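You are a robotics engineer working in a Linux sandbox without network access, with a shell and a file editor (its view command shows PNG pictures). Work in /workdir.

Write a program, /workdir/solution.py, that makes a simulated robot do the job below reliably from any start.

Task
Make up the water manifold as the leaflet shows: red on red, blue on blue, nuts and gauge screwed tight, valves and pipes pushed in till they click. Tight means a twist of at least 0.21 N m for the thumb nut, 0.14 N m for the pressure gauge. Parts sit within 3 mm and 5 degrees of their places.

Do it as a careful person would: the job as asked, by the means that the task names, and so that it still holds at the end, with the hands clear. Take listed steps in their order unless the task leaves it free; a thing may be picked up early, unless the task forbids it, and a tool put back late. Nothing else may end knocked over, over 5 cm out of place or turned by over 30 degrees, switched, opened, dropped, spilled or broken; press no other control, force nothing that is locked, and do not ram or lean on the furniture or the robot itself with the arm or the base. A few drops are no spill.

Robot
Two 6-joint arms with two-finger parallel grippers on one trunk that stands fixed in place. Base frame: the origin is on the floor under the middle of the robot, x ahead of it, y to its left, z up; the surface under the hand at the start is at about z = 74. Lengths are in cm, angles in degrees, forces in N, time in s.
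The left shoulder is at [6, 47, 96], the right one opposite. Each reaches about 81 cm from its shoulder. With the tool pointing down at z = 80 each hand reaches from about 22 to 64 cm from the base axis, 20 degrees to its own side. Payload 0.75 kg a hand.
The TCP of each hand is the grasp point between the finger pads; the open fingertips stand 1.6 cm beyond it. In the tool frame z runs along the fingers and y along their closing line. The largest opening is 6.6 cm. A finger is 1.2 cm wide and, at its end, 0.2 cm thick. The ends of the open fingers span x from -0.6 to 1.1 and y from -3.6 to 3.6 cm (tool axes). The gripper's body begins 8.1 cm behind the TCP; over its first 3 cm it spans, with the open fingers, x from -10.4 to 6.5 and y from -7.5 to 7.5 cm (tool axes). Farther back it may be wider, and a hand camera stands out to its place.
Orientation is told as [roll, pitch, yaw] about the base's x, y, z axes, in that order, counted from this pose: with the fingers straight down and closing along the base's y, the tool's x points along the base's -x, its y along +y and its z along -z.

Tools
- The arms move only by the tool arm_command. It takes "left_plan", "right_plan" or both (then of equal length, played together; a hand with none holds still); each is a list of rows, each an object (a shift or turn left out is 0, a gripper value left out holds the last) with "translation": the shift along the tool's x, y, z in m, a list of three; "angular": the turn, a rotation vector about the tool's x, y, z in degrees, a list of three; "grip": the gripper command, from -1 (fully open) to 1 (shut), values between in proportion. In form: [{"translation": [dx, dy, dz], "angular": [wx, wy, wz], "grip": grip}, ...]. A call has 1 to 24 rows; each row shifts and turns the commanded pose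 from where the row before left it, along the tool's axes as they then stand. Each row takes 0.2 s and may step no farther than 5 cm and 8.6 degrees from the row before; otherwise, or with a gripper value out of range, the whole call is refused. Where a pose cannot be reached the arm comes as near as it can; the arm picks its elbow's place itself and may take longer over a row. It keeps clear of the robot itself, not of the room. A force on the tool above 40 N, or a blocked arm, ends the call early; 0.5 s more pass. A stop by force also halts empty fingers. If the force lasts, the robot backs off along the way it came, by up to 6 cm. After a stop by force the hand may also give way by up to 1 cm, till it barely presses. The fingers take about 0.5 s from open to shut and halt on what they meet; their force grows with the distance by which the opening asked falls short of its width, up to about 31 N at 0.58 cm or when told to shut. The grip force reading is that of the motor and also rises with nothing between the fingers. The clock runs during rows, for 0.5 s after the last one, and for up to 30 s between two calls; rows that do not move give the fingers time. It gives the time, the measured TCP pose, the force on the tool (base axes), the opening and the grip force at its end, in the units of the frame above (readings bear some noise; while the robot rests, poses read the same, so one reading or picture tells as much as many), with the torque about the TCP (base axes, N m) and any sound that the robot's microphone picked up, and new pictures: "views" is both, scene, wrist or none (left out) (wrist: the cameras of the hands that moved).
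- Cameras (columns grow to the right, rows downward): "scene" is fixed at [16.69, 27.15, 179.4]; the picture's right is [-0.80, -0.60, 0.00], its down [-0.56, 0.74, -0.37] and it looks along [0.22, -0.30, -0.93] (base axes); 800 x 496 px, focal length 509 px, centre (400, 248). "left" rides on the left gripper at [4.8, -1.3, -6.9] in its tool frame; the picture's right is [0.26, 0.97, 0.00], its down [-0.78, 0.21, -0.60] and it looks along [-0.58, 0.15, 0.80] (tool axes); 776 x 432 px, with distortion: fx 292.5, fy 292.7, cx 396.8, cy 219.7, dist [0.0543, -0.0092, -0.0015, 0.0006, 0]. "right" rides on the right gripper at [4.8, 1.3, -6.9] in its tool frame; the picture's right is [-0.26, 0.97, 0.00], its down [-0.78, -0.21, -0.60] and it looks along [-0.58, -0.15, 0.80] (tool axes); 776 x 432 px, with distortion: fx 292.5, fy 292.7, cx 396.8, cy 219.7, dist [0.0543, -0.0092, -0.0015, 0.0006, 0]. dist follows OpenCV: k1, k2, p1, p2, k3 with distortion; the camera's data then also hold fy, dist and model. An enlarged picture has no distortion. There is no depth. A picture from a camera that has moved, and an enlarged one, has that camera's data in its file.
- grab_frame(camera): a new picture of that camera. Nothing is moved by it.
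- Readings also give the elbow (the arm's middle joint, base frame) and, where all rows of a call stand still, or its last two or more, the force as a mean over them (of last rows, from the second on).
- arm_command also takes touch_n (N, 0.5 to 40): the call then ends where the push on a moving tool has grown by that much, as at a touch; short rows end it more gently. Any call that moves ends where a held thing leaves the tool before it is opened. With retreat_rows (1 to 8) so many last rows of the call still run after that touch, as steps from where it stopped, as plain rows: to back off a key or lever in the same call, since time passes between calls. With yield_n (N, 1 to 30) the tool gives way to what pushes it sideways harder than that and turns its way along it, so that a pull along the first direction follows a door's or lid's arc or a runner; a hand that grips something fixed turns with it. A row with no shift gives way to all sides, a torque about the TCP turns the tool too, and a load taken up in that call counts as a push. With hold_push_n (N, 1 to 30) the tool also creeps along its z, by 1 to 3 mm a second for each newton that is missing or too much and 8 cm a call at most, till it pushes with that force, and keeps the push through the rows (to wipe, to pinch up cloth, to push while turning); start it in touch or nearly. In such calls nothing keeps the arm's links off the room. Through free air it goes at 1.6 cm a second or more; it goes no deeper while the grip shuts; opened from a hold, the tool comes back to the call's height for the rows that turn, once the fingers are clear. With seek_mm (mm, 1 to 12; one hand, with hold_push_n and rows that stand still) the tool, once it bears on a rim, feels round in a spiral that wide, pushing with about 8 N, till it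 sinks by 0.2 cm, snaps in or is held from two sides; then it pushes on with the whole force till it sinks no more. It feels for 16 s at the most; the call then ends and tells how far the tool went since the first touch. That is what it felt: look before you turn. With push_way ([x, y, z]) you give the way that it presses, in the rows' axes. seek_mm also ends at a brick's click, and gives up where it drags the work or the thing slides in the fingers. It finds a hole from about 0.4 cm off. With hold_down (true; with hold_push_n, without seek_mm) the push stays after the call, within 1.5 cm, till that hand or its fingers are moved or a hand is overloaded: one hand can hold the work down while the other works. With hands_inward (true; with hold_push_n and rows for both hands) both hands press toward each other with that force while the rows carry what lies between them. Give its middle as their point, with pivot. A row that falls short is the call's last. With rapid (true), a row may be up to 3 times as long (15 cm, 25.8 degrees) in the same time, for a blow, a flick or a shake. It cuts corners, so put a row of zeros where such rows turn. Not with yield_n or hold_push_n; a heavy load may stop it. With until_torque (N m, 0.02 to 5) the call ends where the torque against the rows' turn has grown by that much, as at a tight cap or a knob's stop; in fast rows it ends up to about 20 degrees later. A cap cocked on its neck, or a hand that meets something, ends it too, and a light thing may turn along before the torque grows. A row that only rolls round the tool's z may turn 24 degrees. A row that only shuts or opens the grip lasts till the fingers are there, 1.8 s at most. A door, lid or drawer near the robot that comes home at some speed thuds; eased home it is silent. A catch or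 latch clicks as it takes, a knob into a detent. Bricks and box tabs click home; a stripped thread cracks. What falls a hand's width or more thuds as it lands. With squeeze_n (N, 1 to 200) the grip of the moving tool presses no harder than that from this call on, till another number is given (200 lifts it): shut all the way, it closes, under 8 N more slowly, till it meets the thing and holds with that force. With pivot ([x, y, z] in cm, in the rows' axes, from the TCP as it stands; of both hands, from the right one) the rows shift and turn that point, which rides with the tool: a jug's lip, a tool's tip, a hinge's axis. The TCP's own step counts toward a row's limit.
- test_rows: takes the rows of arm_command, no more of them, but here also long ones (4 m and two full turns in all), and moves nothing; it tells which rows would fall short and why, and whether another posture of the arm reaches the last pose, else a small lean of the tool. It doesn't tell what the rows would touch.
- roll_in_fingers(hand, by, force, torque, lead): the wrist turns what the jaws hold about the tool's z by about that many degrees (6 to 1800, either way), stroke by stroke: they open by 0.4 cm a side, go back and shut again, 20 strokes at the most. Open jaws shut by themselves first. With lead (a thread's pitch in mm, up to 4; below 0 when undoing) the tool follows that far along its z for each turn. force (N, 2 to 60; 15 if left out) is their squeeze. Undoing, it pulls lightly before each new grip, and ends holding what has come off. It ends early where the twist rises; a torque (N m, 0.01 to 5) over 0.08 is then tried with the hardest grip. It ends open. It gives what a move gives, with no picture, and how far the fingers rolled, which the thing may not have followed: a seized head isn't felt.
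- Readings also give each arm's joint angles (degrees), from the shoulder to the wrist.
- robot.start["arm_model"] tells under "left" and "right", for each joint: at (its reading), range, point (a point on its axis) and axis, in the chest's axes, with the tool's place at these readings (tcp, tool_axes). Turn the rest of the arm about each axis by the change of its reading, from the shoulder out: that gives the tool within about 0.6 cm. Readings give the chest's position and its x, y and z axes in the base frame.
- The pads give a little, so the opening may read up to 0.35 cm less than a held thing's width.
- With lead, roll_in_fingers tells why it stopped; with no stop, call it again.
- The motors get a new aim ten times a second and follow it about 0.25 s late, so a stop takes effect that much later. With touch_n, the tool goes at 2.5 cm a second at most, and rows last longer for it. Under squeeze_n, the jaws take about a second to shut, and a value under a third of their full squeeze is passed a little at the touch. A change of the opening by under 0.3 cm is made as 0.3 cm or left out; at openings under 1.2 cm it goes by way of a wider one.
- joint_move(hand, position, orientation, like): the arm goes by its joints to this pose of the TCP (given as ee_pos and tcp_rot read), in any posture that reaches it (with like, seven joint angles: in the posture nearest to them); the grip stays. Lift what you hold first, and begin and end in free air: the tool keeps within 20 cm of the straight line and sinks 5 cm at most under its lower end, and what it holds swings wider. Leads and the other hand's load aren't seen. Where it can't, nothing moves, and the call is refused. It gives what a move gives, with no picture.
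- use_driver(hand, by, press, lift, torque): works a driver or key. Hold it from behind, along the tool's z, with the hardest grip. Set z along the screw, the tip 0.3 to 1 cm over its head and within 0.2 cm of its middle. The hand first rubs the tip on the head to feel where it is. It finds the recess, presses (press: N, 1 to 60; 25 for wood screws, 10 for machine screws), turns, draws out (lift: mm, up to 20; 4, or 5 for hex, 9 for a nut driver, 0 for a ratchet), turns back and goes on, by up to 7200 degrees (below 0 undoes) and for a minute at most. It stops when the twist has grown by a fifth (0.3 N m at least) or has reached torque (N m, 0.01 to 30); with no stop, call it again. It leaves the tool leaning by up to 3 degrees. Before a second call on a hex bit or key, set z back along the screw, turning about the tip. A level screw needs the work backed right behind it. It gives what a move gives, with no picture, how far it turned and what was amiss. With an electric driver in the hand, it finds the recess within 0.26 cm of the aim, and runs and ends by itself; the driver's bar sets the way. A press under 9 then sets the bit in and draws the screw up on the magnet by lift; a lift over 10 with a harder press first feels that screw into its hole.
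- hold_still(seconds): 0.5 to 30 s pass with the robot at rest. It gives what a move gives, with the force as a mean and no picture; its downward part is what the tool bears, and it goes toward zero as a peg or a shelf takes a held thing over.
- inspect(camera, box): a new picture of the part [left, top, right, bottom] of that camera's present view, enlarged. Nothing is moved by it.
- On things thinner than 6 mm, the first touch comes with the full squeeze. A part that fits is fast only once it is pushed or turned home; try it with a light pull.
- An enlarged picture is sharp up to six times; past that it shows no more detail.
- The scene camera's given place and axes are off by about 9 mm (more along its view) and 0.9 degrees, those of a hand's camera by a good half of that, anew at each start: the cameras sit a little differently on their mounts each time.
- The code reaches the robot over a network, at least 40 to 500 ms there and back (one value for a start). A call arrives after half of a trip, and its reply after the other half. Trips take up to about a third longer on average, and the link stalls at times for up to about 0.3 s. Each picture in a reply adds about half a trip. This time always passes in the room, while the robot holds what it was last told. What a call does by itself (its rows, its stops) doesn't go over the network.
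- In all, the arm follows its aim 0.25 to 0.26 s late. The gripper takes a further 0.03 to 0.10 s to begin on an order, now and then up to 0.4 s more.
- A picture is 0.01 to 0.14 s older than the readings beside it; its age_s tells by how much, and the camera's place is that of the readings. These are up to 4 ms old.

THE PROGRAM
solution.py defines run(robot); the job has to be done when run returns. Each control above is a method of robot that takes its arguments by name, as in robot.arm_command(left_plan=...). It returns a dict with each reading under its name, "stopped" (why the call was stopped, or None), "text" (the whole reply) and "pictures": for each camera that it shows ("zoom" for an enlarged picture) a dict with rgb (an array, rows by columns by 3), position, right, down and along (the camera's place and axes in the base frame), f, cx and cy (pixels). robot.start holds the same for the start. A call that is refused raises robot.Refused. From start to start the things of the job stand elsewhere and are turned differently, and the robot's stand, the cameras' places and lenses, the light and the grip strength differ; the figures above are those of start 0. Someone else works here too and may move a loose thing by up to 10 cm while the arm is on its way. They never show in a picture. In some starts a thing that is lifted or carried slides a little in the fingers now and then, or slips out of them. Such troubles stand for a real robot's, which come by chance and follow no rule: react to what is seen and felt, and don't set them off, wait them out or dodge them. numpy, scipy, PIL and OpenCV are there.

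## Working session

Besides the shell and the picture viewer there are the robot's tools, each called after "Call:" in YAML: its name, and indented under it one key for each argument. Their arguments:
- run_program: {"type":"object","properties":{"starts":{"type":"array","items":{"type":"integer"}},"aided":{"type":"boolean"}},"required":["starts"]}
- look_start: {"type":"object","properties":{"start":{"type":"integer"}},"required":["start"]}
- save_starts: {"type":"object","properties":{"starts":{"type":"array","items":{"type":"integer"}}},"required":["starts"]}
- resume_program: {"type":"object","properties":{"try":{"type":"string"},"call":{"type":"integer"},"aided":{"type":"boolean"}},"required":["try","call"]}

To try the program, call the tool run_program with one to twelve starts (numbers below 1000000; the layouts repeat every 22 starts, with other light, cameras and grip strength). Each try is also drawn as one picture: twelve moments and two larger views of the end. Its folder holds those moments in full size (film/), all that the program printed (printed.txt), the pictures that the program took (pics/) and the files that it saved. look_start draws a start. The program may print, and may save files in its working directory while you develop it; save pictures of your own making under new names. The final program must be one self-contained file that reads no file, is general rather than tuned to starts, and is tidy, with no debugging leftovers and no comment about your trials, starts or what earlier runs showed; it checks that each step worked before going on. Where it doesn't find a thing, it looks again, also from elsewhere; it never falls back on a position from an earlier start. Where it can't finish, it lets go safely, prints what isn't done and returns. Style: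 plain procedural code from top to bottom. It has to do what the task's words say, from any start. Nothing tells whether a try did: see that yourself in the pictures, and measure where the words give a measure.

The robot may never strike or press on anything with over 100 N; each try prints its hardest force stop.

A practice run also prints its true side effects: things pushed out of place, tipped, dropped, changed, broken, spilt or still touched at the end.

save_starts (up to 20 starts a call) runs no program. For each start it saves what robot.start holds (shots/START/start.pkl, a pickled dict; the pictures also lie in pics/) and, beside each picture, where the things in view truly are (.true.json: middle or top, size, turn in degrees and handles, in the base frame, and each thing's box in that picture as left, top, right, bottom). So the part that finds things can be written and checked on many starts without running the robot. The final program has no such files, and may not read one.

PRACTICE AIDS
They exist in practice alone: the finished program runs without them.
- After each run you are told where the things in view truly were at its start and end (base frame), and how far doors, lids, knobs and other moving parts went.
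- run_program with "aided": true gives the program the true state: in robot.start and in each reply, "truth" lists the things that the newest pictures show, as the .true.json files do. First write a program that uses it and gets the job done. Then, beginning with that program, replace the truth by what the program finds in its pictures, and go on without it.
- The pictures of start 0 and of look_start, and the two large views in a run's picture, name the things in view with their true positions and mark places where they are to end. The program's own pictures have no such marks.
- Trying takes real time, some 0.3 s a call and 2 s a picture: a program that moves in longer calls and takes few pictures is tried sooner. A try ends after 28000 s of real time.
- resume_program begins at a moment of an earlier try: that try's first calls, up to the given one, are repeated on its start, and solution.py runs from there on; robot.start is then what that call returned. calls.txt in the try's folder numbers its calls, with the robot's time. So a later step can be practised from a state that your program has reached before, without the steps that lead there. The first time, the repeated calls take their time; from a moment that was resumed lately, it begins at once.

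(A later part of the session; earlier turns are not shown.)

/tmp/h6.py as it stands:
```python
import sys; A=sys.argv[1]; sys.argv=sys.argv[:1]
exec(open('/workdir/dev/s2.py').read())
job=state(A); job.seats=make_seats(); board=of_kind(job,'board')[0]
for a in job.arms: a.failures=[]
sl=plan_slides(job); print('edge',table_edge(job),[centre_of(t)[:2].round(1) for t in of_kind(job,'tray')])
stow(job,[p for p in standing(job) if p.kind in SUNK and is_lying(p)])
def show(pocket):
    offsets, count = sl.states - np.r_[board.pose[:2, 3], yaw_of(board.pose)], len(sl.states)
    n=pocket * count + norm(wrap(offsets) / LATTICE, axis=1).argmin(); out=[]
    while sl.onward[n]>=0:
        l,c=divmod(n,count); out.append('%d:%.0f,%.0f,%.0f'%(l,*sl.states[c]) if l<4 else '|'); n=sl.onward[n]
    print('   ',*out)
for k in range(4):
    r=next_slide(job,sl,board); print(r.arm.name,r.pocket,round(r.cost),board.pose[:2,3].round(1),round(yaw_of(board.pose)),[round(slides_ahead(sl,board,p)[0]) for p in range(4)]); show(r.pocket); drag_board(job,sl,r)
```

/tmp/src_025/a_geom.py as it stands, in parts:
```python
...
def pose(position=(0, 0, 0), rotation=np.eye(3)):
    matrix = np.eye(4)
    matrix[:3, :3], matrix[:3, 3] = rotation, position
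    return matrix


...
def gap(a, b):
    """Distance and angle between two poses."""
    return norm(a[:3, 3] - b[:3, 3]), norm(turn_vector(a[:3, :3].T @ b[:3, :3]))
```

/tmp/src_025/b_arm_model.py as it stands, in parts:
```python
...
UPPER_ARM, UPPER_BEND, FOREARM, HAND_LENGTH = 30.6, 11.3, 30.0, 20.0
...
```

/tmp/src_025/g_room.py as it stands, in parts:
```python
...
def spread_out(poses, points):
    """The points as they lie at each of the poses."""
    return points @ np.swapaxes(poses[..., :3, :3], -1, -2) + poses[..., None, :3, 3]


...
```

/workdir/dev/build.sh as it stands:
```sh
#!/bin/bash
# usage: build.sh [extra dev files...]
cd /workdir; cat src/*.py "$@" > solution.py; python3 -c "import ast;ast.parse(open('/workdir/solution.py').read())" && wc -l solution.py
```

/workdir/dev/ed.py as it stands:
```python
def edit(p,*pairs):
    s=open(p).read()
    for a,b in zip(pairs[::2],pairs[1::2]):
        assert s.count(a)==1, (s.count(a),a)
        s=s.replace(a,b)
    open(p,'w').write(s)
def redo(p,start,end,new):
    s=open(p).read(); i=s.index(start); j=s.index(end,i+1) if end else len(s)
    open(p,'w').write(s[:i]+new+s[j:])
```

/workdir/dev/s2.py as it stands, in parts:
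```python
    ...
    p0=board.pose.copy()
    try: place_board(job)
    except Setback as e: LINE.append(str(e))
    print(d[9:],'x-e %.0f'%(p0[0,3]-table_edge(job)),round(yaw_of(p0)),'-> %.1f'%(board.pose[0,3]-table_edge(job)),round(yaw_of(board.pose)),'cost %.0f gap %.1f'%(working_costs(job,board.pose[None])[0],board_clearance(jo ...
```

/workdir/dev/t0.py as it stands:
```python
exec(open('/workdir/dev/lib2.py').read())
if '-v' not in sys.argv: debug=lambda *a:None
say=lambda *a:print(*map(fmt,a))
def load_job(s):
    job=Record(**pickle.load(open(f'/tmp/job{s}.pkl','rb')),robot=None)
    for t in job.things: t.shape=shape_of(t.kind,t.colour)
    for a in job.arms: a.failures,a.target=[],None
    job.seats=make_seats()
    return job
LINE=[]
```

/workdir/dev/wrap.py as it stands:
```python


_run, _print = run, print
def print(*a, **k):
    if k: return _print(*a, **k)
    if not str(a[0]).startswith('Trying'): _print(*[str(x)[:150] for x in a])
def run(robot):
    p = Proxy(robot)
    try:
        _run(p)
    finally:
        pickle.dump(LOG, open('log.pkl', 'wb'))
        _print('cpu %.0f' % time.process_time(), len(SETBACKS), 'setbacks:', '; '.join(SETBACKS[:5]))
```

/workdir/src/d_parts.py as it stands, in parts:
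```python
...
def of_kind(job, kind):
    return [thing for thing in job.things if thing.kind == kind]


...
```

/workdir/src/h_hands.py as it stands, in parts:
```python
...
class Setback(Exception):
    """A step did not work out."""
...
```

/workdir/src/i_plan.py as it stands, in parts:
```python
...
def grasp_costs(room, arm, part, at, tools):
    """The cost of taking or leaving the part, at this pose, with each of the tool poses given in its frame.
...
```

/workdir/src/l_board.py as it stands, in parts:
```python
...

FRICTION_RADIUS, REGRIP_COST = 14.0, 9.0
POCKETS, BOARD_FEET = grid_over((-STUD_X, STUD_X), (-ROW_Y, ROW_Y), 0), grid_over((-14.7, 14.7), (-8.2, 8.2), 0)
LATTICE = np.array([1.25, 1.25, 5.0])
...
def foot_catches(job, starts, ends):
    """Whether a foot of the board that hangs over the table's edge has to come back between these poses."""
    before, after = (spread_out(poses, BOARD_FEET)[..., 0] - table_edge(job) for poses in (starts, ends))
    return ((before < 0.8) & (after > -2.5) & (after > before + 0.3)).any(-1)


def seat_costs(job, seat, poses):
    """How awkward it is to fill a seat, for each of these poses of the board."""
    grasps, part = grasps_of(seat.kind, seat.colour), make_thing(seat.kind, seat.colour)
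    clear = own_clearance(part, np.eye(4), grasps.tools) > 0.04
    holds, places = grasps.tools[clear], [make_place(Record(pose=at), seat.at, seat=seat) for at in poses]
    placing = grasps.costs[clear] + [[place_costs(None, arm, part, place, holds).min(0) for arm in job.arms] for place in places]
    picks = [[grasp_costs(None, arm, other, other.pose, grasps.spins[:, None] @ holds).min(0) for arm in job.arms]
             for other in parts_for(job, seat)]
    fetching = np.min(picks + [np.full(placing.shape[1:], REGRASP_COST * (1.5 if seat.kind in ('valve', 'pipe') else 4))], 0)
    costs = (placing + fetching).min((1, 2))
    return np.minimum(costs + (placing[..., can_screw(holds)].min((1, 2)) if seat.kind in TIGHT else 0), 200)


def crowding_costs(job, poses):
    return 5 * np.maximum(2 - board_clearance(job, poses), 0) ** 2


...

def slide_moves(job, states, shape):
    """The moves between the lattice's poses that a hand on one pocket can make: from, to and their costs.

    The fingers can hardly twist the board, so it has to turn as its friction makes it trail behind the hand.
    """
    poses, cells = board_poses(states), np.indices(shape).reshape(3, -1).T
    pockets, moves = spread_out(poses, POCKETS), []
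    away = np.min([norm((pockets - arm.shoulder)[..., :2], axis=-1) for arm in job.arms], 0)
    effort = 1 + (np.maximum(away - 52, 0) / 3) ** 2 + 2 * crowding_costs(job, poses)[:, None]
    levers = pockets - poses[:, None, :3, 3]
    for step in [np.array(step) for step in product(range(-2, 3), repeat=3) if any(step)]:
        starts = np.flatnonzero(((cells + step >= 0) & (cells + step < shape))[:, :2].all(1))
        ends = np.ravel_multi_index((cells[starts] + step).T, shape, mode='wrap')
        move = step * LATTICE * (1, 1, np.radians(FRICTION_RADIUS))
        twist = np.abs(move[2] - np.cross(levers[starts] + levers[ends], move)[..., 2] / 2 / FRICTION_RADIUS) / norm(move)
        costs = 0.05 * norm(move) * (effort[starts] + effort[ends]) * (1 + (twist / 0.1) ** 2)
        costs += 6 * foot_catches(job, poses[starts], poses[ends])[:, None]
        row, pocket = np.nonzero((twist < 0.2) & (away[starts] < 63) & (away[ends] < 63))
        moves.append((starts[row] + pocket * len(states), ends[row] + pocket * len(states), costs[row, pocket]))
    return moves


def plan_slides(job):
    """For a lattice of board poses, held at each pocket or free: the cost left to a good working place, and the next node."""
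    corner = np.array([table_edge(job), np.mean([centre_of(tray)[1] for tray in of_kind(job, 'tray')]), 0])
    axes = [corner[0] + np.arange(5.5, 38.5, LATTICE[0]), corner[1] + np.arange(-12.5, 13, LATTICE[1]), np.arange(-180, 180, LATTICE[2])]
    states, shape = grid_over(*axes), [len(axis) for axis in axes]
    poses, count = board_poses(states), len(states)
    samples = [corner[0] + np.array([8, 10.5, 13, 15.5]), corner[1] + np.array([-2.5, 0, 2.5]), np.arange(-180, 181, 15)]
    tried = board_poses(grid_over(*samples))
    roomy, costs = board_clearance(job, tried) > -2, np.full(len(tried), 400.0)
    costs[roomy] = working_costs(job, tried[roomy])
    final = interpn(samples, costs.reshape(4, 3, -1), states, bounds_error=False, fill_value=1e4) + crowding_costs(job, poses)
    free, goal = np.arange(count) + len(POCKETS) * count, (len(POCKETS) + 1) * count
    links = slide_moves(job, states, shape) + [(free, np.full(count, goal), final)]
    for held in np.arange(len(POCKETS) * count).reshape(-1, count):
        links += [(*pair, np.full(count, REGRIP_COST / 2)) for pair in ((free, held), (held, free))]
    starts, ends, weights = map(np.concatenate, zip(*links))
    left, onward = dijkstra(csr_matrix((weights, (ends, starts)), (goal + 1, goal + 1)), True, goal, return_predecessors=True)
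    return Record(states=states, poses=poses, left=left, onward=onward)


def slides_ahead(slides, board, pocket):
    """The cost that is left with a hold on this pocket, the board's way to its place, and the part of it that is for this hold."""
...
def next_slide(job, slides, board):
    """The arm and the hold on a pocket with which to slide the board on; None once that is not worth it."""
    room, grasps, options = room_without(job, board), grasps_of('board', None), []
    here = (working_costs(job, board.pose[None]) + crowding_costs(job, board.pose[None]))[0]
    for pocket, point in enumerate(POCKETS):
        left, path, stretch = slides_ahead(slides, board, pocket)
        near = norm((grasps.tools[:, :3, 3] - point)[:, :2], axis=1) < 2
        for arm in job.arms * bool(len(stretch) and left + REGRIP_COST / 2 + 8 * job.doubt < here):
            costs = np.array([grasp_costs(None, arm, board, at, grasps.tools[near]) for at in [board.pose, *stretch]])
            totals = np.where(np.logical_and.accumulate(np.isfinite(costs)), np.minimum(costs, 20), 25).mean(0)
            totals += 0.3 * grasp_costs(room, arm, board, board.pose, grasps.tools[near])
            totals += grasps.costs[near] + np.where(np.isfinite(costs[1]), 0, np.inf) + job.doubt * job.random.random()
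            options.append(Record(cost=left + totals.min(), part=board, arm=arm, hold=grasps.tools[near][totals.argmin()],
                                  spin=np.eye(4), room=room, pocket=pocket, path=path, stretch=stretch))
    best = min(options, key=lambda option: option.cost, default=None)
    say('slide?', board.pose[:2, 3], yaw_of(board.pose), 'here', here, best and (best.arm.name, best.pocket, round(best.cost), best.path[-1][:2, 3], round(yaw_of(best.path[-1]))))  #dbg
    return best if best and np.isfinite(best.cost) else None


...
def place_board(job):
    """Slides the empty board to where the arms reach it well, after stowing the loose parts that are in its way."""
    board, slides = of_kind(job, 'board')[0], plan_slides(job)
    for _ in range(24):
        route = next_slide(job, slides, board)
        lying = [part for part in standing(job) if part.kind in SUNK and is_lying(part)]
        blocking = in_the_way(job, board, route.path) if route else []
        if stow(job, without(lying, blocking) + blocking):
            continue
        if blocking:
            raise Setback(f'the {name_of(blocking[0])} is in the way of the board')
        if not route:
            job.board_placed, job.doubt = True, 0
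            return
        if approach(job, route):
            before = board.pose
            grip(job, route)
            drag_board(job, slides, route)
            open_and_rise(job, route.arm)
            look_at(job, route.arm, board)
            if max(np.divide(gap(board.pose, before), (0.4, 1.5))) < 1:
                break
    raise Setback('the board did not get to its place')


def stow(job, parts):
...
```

```bash
cd /workdir && python3 - <<'EOF'
import sys; sys.path.insert(0,'dev')
from ed import *
edit('src/l_board.py',
'''    pockets, moves = spread_out(poses, POCKETS), []
''','''    pockets, moves, count = spread_out(poses, POCKETS), [], len(states)
''',
"pocket * len(states), ends[row] + pocket * len(states)","pocket * count, ends[row] + pocket * count",
'''    return moves
''','''    held = np.arange(len(POCKETS) * count)
    free, taking = len(held) + held % count, REGRIP_COST / 2 + (np.maximum(away.T.ravel() - 56 + job.doubt / 2, 0) / 2) ** 2
    return moves + [(free, held, taking), (held, free, np.full(len(held), REGRIP_COST / 2))]
''',
'''    for held in np.arange(len(POCKETS) * count).reshape(-1, count):
        links += [(*pair, np.full(count, REGRIP_COST / 2)) for pair in ((free, held), (held, free))]
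''','',
'''that a hand on one pocket can make: from, to and their costs.''','''that a hand on one pocket can make, with taking and leaving it: from, to, costs.''',
'''        if not route:
            job.board_placed, job.doubt = True, 0
            return
''','''        if not route:
            break
''',
'''                break
    raise Setback('the board did not get to its place')
''','''                raise Setback('the board did not slide')
    if any(seat_costs(job, seat, board.pose[None])[0] >= OUT_OF_REACH_COST for seat in job.seats):
        raise Setback('the board did not get within reach')
    job.board_placed, job.doubt = True, 0
''',
"else 0), 200)","else 0), OUT_OF_REACH_COST)",
"FRICTION_RADIUS, REGRIP_COST = 14.0, 9.0","FRICTION_RADIUS, REGRIP_COST, OUT_OF_REACH_COST = 14.0, 9.0, 200.0")
edit('dev/s2.py',"""    try: place_board(job)
    except Setback as e: LINE.append(str(e))
""","""    while not job.board_placed and job.doubt<8:
        try: place_board(job)
        except Setback as e: LINE.append(str(e)[10:]); job.doubt+=2
""")
EOF
(timeout 570 python3 dev/s2.py 025_start{34,35,36,41,45,34,35,36} > /tmp/o1 2>&1 &) ; timeout 570 python3 dev/s2.py 025_start{45,50,45} 022_start{25,26,29,32} 025_start41; sleep 35; cat /tmp/o1
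```

```text
start45 x-e 17 0 -> 8.2 -95 cost 157 gap 1.7 L1x10(g2.3 -9) L1x10(g1.5 -35) R2x3(g0.7 -80) R2x1(g1.8 -90) L1x1(g1.7 C1 -95) 33s
start50 x-e 19 -162 -> 8.4 -98 cost 119 gap 1.1 L2x6(g2.1 -150) L0x2(g1.1 -98) 31s
start45 x-e 17 0 -> 8.4 -93 cost 159 gap 3.2 L1x10(g1.1 -6) L1x6(g1.2 C2 -44) R2x2(g0.4 -84) R3x2(g1.9 C1 -93) 31s
start25 x-e 23 -91 -> 12.9 -164 cost 75 gap 0.8 L2x1(g1.9 -108) L0x2(g1.0 -142) L3x2(g0.8 -164) 31s
start26 x-e 18 13 -> 7.7 90 cost 58 gap 2.2 L0x1(g1.8 32) L3x3(g0.4 85) L1x1(g1.7 C1 90) 31s
start29 x-e 21 -91 -> 8.2 -92 cost 39 gap 2.7 L0x1(g2.3 -75) R2x1(g2.7 -92) 29s
start32 x-e 22 -90 -> 8.3 -96 cost 40 gap 2.0 L0x1(g1.7 -71) R2x2(g1.7 -96) 28s
start41 x-e 20 -175 -> 8.4 92 cost 166 gap 1.9 L2x10(g1.4 C1 150) L2x10(g1.3 133) L2x3(g1.0 118) L3x10(g1.1 107) L3x10(g0.6 112) L3x10(g0.8 99) L3x10(g1.1 107) L3x10(g1.1 104) L3x10(g1.5 108) L3x10(g1.1 107) L3x10(g1.1 102) L3x10(g1.2 101) L3x10(g0.7 105) L3x10(g1.0 111) L3x10(g0.9 102) L3x10(g1.2 103) L3x10(g1.1 104) L3x10(g1.6 97) L3x10(g1.1 92) L3x10(g1.2 95) L3x10(g1.5 102) L3x10(g1.2 90) L3x10(g1.1 103) did not get within reach L3x10(g1.2 102) L3x10(g1.3 103) R1x2(g1.0 77) L3x1(g1.0 C1 92) 68s
start34 x-e 20 -5 -> 9.1 -98 cost 97 gap 1.1 L1x10(g1.9 -37) L0x10(g1.4 -53) R2x2(g1.1 -98) 32s
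start35 x-e 21 9 -> 7.8 81 cost 97 gap 1.9 L1x10(g1.8 14) L1x10(g2.1 C1 29) R0x10(g0.8 34) L3x3(g1.9 81) 32s
start36 x-e 20 173 -> 7.8 -106 cost 44 gap 0.1 L2x2(g1.5 -148) L0x2(g0.1 -106) 29s
start41 x-e 20 -175 -> 8.4 91 cost 161 gap 0.9 L2x5(g1.5 C1 127) L3x2(g0.8 111) L3x10(g0.5 107) L3x10(g0.6 106) L3x10(g0.6 107) L3x10(g1.3 110) L3x10(g0.8 110) did not slide L3x10(g1.4 108) L3x10(g0.6 109) L3x10(g1.3 102) L3x10(g0.9 109) L3x10(g1.1 102) L3x10(g1.4 103) L3x10(g1.2 107) L3x10(g1.1 107) L3x10(g1.1 107) L3x10(g1.0 103) L3x10(g1.1 113) L3x10(g1.2 102) L3x10(g0.6 104) L3x10(g1.2 104) L3x10(g1.0 107) L3x10(g1.3 101) L3x10(g1.0 102) L3x10(g0.8 108) L3x10(g1.1 106) L3x10(g1.2 101) L3x10(g1.1 104) L3x10(g1.1 104) L3x10(g1.3 110) L3x10(g1.1 110) did not get within reach L3x10(g1.2 111) L3x10(g1.4 112) L3x10(g1.2 107) L3x10(g0.9 106) L3x10(g0.9 112) L3x10(g0.8 101) L3x10(g1.0 107) L3x10(g0.8 108) L3x10(g1.1 110) L3x10(g1.0 105) L3x10(g1.1 102) L3x10(g0.7 111) L3x10(g0.9 104) L3x10(g1.1 102) L3x10(g1.1 106) L3x10(g0.7 105) L3x10(g0.7 103) L3x10(g1.0 98) L3x10(g1.1 109) L3x10(g1.1 105) L3x10(g1.3 97) L3x10(g1.4 96) L3x10(g2.0 102) L3x10(g1.6 101) did not get within reach L3x10(g1.7 93) L3x10(g1.4 94) L3x10(g1.7 91) L3x10(g1.3 96) L3x10(g1.7 101) L3x10(g1.5 95) L3x10(g1.1 94) L3x10(g1.2 104) L3x10(g1.2 100) L3x10(g1.8 99) L3x10(g1.6 97) L3x10(g1.4 95) L3x10(g1.4 102) L3x10(g1.4 101) L3x10(g1.5 97) L3x10(g1.3 103) R1x2(g1.4 79) L3x1(g0.9 91) 155s
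start45 x-e 17 0 -> 7.8 -93 cost 157 gap 2.9 L1x10(g2.2 -12) L1x10(g0.3 C2 -28) L1x4(g1.3 -43) R2x3(g0.7 -86) R2x1(g2.9 -93) 30s
start34 x-e 20 -5 -> 7.8 -95 cost 95 gap 1.8 L1x10(g1.4 -44) L0x10(g1.5 -43) R2x1(g1.5 -61) L1x1(g1.9 C1 -73) R2x2(g1.8 -95) 31s
```

```bash
cd /workdir && python3 - <<'EOF'
import sys; sys.path.insert(0,'dev')
from ed import *
edit('src/l_board.py',
"costs = 0.05 * norm(move)","costs = (0.1 + 0.04 * job.doubt) * norm(move)",
"- 56 + job.doubt / 2, 0) / 2) ** 2","- 57, 0) / 2) ** 2",
'''            before = board.pose
''','''            before = slides_ahead(slides, board, route.pocket)[0]
''',
'''            if max(np.divide(gap(board.pose, before), (0.4, 1.5))) < 1:
                raise Setback('the board did not slide')
''','''            in_vain += slides_ahead(slides, board, route.pocket)[0] > before - 1
            if in_vain == 2:
                raise Setback('the board gets no nearer to its place')
''',
"    board, slides = of_kind(job, 'board')[0], plan_slides(job)\n","    board, slides, in_vain = of_kind(job, 'board')[0], plan_slides(job), 0\n")
EOF
(timeout 570 python3 dev/s2.py 025_start{34,35,36,41,45,34,35,41} > /tmp/o1 2>&1 &) ; timeout 570 python3 dev/s2.py 025_start{45,50,41} 022_start{25,26,29,32} 025_start41 | cut -c1-330; sleep 35; cut -c1-330 /tmp/o1
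```

```text
start45 x-e 17 0 -> 11.6 40 cost 152 gap -0.9 L1x1(g2.5 18) L3x1(g-0.9 40) gets no nearer to its place 74s
start50 x-e 19 -162 -> 8.3 -93 cost 149 gap 2.4 L2x1(g1.4 -157) L0x3(g1.3 C1 -93) 28s
start41 x-e 20 -175 -> 8.5 89 cost 165 gap 1.8 R3x2(g1.6 161) L2x4(g1.3 C1 114) L3x10(g0.6 114) L3x10(g1.2 101) L3x10(g1.2 108) L3x10(g1.3 104) gets no nearer to its place L3x10(g1.2 102) L3x10(g0.9 105) L3x10(g1.0 101) L3x10(g0.9 108) gets no nearer to its place L3x10(g1.3 105) L3x10(g0.6 105) L3x2(g1.0 113) L2x1(g1.4 110) L3x1
start25 x-e 23 -91 -> 13.2 -169 cost 82 gap 1.7 L2x1(g2.0 -108) L0x1(g1.1 -132) L3x3(g1.2 -169) 31s
start26 x-e 18 13 -> 7.8 91 cost 59 gap 2.3 L0x1(g2.5 28) L3x2(g0.1 66) L0x1(g0.2 C1 75) L3x1(g1.4 91) 31s
start29 x-e 21 -91 -> 7.7 -99 cost 37 gap 1.3 L0x1(g2.4 -79) R2x1(g1.3 -99) 29s
start32 x-e 22 -90 -> 8.9 -99 cost 43 gap 1.8 L0x1(g0.6 -67) R2x4(g0.6 -99) gets no nearer to its place 54s
start41 x-e 20 -175 -> 24.4 104 cost 1079 gap 1.8 R3x2(g1.6 161) L2x4(g1.4 C1 117) L3x10(g0.7 103) L3x10(g0.9 110) L3x10(g1.0 106) L3x10(g0.9 105) gets no nearer to its place L3x10(g1.2 109) L3x10(g0.4 108) L3x10(g1.2 106) L3x10(g0.9 104) gets no nearer to its place L3x7(g1.1 113) L2x1(g1.5 109) L3x10(g1.3 108) gets no nearer to
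start34 x-e 20 -5 -> 8.5 -96 cost 97 gap 1.7 L0x10(g1.9 -42) L1x1(g1.9 -52) R2x3(g1.7 -96) 44s
start35 x-e 21 9 -> 8.0 -98 cost 93 gap 2.2 R0x4(g1.5 5) R0x0(g9.0 5) R0x0(g9.0 5) gets no nearer to its place R0x0(g9.0 5) R0x0(g9.0 5) gets no nearer to its place R0x2(g1.5 -40) L1x1(g2.5 C1 -51) R2x3(g1.9 C1 -98) 89s
start36 x-e 20 173 -> 11.6 131 cost 50 gap -0.3 R3x10(g1.6 C1 157) L2x1(g3.0 C1 151) R1x2(g-0.3 131) 30s
start41 x-e 20 -175 -> 25.2 99 cost 1599 gap 3.1 R3x2(g1.6 C1 160) L3x1(g1.9 150) L2x2(g1.2 C1 111) L3x10(g1.4 111) L3x10(g1.3 110) gets no nearer to its place L3x10(g1.1 113) L3x10(g1.2 101) L3x10(g1.0 108) gets no nearer to its place L3x10(g1.0 108) L3x10(g1.1 112) L3x10(g0.9 106) L3x8(g1.0 108) gets no nearer to its place L2x
start45 x-e 17 0 -> 12.4 42 cost 155 gap 0.0 L1x4(g1.2 20) L3x1(g0.0 42) gets no nearer to its place 54s
start34 x-e 20 -5 -> 8.0 -104 cost 95 gap 0.9 L0x10(g1.7 -30) L1x2(g1.8 -60) L0x3(g1.7 -54) R2x4(g0.9 -104) gets no nearer to its place 57s
start35 x-e 21 9 -> 7.6 -82 cost 94 gap 2.0 R0x10(g1.6 -43) R2x2(g1.7 -82) 29s

start36 x-e 20 173 -> 8.5 -99 cost 46 gap 2.1 L2x5(g2.1 -151) L0x1(g0.6 -126) R3x1(g0.7 C1 -119) L0x1(g0.8 -99) 53s
```

```bash
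cd /workdir && pkill -f dev/s2.py; sed -i 's/range(4):$/range(5):/' /tmp/h6.py; python3 /tmp/h6.py 025_start41:32 2>&1 | cut -c1-420
```

```text
edge 34.517022577873476 [array([55.5, 40.5]), array([ 53.5, -24.1])]
right 3 269 [54.4  0.4] -175 [272, 272, 267, 263]
    3:54,1,-175 3:51,1,-180 3:51,2,175 3:51,4,165 3:51,6,160 3:50,8,150 | 2:50,8,150 2:53,8,140 2:55,8,130 2:56,8,125 2:58,8,120 2:59,8,115 2:60,8,110 | 3:60,8,110 3:61,8,105 3:60,9,105 3:61,9,100 3:59,8,110 3:60,8,105 3:59,9,105 3:60,9,100 3:58,8,110 3:59,8,105 3:58,9,105 3:59,9,100 3:60,9,95 3:58,8,105 3:56,9,105 3:58,9,100 3:59,9,95 3:56,8,105 3:58,8,100 3:59,8,95 3:56,9,100 3:58,9,95 3:59,9,90 3:56,8,100 3:58,8,9
left 2 260 [51.5  5.9] 162 [267, 267, 258, 260]
    2:51,6,160 2:50,8,155 2:53,8,145 2:54,8,140 2:56,8,130 2:58,8,125 2:59,8,120 2:60,8,115 | 3:60,8,115 3:60,9,110 3:61,9,105 3:63,9,100 3:60,8,110 3:61,8,105 3:60,9,105 3:61,9,100 3:59,8,110 3:60,8,105 3:59,9,105 3:60,9,100 3:58,8,110 3:59,8,105 3:58,9,105 3:59,9,100 3:60,9,95 3:58,8,105 3:56,9,105 3:58,9,100 3:59,9,95 3:56,8,105 3:58,8,100 3:59,8,95 3:56,9,100 3:58,9,95 3:59,9,90 3:56,8,100 3:58,8,95 3:55,9,100 3:
left 3 262 [58.9  8.9] 136 [271, 271, 271, 262]
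    3:59,9,135 3:59,8,140 3:58,7,145 3:56,8,140 3:55,7,145 3:54,6,150 3:53,7,145 3:53,8,140 | 2:53,8,140 2:55,8,130 2:56,8,125 2:58,8,120 2:59,8,115 2:60,8,110 | 3:60,8,110 3:61,8,105 3:60,9,105 3:61,9,100 3:59,8,110 3:60,8,105 3:59,9,105 3:60,9,100 3:58,8,110 3:59,8,105 3:58,9,105 3:59,9,100 3:60,9,95 3:58,8,105 3:56,9,105 3:58,9,100 3:59,9,95 3:56,8,105 3:58,8,100 3:59,8,95 3:56,9,100 3:58,9,95 3:59,9,90 3:56,8,100
left 3 262 [53.1  8.8] 140 [268, 268, 259, 262]
    3:53,9,140 3:53,8,145 3:53,7,150 3:51,6,155 3:50,7,150 3:50,8,145 | 2:50,8,145 2:53,8,135 2:55,8,125 2:56,8,120 2:58,8,115 2:59,8,110 | 3:59,8,110 3:60,8,105 3:59,9,105 3:60,9,100 3:58,8,110 3:59,8,105 3:58,9,105 3:59,9,100 3:60,9,95 3:58,8,105 3:56,9,105 3:58,9,100 3:59,9,95 3:56,8,105 3:58,8,100 3:59,8,95 3:56,9,100 3:58,9,95 3:59,9,90 3:56,8,100 3:58,8,95 3:55,9,100 3:58,9,90 3:55,8,100 3:56,8,95 3:54,9,100 3:
left 2 247 [49.8  8.6] 143 [254, 254, 245, 254]
    2:50,8,145 2:53,8,135 2:55,8,125 2:56,8,120 2:58,8,115 2:59,8,110 | 3:59,8,110 3:60,8,105 3:59,9,105 3:60,9,100 3:58,8,110 3:59,8,105 3:58,9,105 3:59,9,100 3:60,9,95 3:58,8,105 3:56,9,105 3:58,9,100 3:59,9,95 3:56,8,105 3:58,8,100 3:59,8,95 3:56,9,100 3:58,9,95 3:59,9,90 3:56,8,100 3:58,8,95 3:55,9,100 3:58,9,90 3:55,8,100 3:56,8,95 3:54,9,100 3:55,9,95 3:56,7,95 3:54,8,100 3:55,8,95 3:53,9,100 3:54,9,95 3:55,7,9
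```

```bash
cd /workdir && python3 - <<'EOF'
import sys; sys.path.insert(0,'dev')
from ed import *
redo('src/l_board.py',"def slide_moves(","def plan_slides(",'''def pocket_costs(job, poses):
    """How awkward each pocket is to hold at each of these poses; the hand can lean along the board's y."""
    costs = []
    for arm, lean in product(job.arms, range(-30, 31, 10)):
        wrists = spread_out(poses, POCKETS + Y * HAND_LENGTH * np.sin(np.radians(lean)))
        away = norm((wrists - arm.shoulder)[..., :2], axis=-1)
        costs.append(np.where(away < 56.5, (np.maximum(away - 52, 0) / 2) ** 2 + (lean / 20) ** 2, np.inf))
    return np.min(costs, 0)


def slide_moves(job, poses, shape):
    """The moves between the lattice's poses that a hand on one pocket can make, with taking and leaving it: from, to, costs.

    The fingers can hardly twist the board, so it has to turn as its friction makes it trail behind the hand.
    """
    cells, awkward, held = np.indices(shape).reshape(3, -1).T, pocket_costs(job, poses), np.arange(len(POCKETS) * len(poses))
    effort = (0.1 + 0.03 * job.doubt) * (1 + awkward / 3 + crowding_costs(job, poses)[:, None])
    levers, free = spread_out(poses, POCKETS) - poses[:, None, :3, 3], len(held) + held % len(poses)
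    moves = [(free, held, REGRIP_COST / 2 + np.minimum(awkward.T.ravel(), 1e4)), (held, free, np.full(len(held), REGRIP_COST / 2))]
    for step in [np.array(step) for step in product(range(-2, 3), repeat=3) if any(step)]:
        starts = np.flatnonzero(((cells + step >= 0) & (cells + step < shape))[:, :2].all(1))
        ends = np.ravel_multi_index((cells[starts] + step).T, shape, mode='wrap')
        move = step * LATTICE * (1, 1, np.radians(FRICTION_RADIUS))
        twist = np.abs(move[2] - np.cross(levers[starts] + levers[ends], move)[..., 2] / 2 / FRICTION_RADIUS) / norm(move)
        costs = norm(move) * (effort[starts] + effort[ends]) * (1 + (twist / 0.1) ** 2)
        costs += 3 * foot_catches(job, poses[starts], poses[ends])[:, None]
        row, pocket = np.nonzero((twist < 0.2) & np.isfinite(costs))
        moves.append((starts[row] + pocket * len(poses), ends[row] + pocket * len(poses), costs[row, pocket]))
    return moves


''')
edit('src/l_board.py',"slide_moves(job, states, shape) +","slide_moves(job, poses, shape) +",
'''            totals += 0.3 * grasp_costs(room, arm, board, board.pose, grasps.tools[near])
            totals += grasps.costs[near] + np.where(np.isfinite(costs[1]), 0, np.inf) + job.doubt * job.random.random()
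''','''            totals += sum(0.15 * grasp_costs(room, arm, board, at, grasps.tools[near]) for at in (board.pose, stretch[0]))
            totals += grasps.costs[near] + job.doubt * job.random.random()
''')
EOF
(timeout 560 python3 dev/s2.py 025_start{41,35,36,34,45,33,37,38,39,40,44} > /tmp/o1 2>&1 &) ; timeout 560 python3 dev/s2.py 025_start{45,50,41} 022_start{25,26,29,30,32} 025_start{35,34,41} | cut -c1-250; sleep 15; cut -c1-250 /tmp/o1
```

```text
start45 x-e 17 0 -> 8.4 -82 cost 162 gap 1.4 L1x10(g2.3 -6) L1x2(g1.9 -35) R2x2(g0.6 -82) 31s
start50 x-e 19 -162 -> 8.3 -93 cost 169 gap 2.9 L2x1(g1.9 -158) L0x5(g1.9 C1 -93) 28s
start41 x-e 20 -175 -> 7.8 91 cost 159 gap 1.6 R3x2(g0.9 155) L3x1(g0.9 138) L2x1(g0.7 C1 122) R1x3(g0.7 91) 28s
start25 x-e 23 -91 -> 12.5 -167 cost 85 gap 0.7 L2x1(g1.6 -109) L0x2(g1.1 -139) L3x3(g0.7 -167) 30s
start26 x-e 18 13 -> 8.2 88 cost 61 gap 2.7 L0x1(g2.8 28) L3x4(g0.5 C1 86) L1x1(g1.4 C1 88) 29s
start29 x-e 21 -91 -> 8.1 -97 cost 37 gap 1.4 L0x2(g2.1 -75) R2x1(g1.4 -97) 26s
start30 x-e 17 89 -> 9.4 106 cost 59 gap 1.8 L2x1(g1.3 106) 23s
start32 x-e 22 -90 -> 8.0 -96 cost 40 gap 2.2 L0x1(g0.7 -65) R2x2(g0.9 -96) 26s
start35 x-e 21 9 -> 7.4 -84 cost 93 gap 2.4 R0x3(g1.9 -34) R2x3(g1.4 -84) 30s
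start34 x-e 20 -5 -> 8.2 -99 cost 94 gap 0.9 L1x3(g2.0 -36) L0x2(g2.9 -44) R2x4(g0.9 -99) 30s
start41 x-e 20 -175 -> 7.7 88 cost 158 gap 1.3 R3x2(g1.6 158) L3x1(g1.3 149) L2x1(g0.9 C1 125) R1x3(g1.1 79) L3x1(g1.2 88) 30s
start41 x-e 20 -175 -> 8.2 90 cost 164 gap 2.2 R3x2(g1.6 160) L3x1(g1.3 152) L2x2(g1.0 C1 126) gets no nearer to its place L3x5(g0.2 141) L2x2(g0.8 C1 124) R1x3(g1.2 80) L3x1(g1.4 90) 55s
start35 x-e 21 9 -> 8.5 -100 cost 94 gap 2.3 R0x10(g1.6 -14) R0x2(g2.0 -35) R2x3(g1.6 C1 -100) 28s
start36 x-e 20 173 -> 9.0 -92 cost 50 gap 3.0 L2x4(g1.2 -156) L0x1(g1.2 -144) L0x3(g0.2 -92) 30s
start34 x-e 20 -5 -> 7.7 -94 cost 96 gap 2.2 L1x8(g2.3 -43) R2x3(g2.1 -94) 27s
start45 x-e 17 0 -> 8.0 -97 cost 157 gap 2.2 L1x10(g2.5 -30) L0x1(g2.0 -31) R2x3(g0.6 -88) R3x1(g2.2 -97) 27s
start33 x-e 23 -92 -> 8.1 -91 cost 43 gap 2.8 R3x2(g0.9 -116) L0x2(g1.0 -91) 25s
start37 x-e 20 85 -> 7.5 91 cost 138 gap 1.4 L2x2(g0.4 109) R1x2(g0.4 91) 24s
start38 x-e 21 -90 -> 8.7 -102 cost 69 gap 1.3 L1x1(g1.0 -70) R2x2(g1.1 -102) 29s
start39 x-e 23 -93 -> 7.7 -99 cost 59 gap 1.7 L1x2(g1.5 -72) R2x2(g1.7 -99) 29s
start40 x-e 27 -87 -> 8.0 -98 cost 91 gap 2.3 L0x2(g1.4 -64) R2x2(g1.4 -98) 30s
```

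```bash
cd /workdir && dev/build.sh dev/aid.py dev/wrap.py && rm -rf /tmp/src_027 && cp -r src /tmp/src_027 && df -h /workdir | tail -1
```

```text
2524 solution.py
/dev/vda        252G  4.8G   77G   6% /
```

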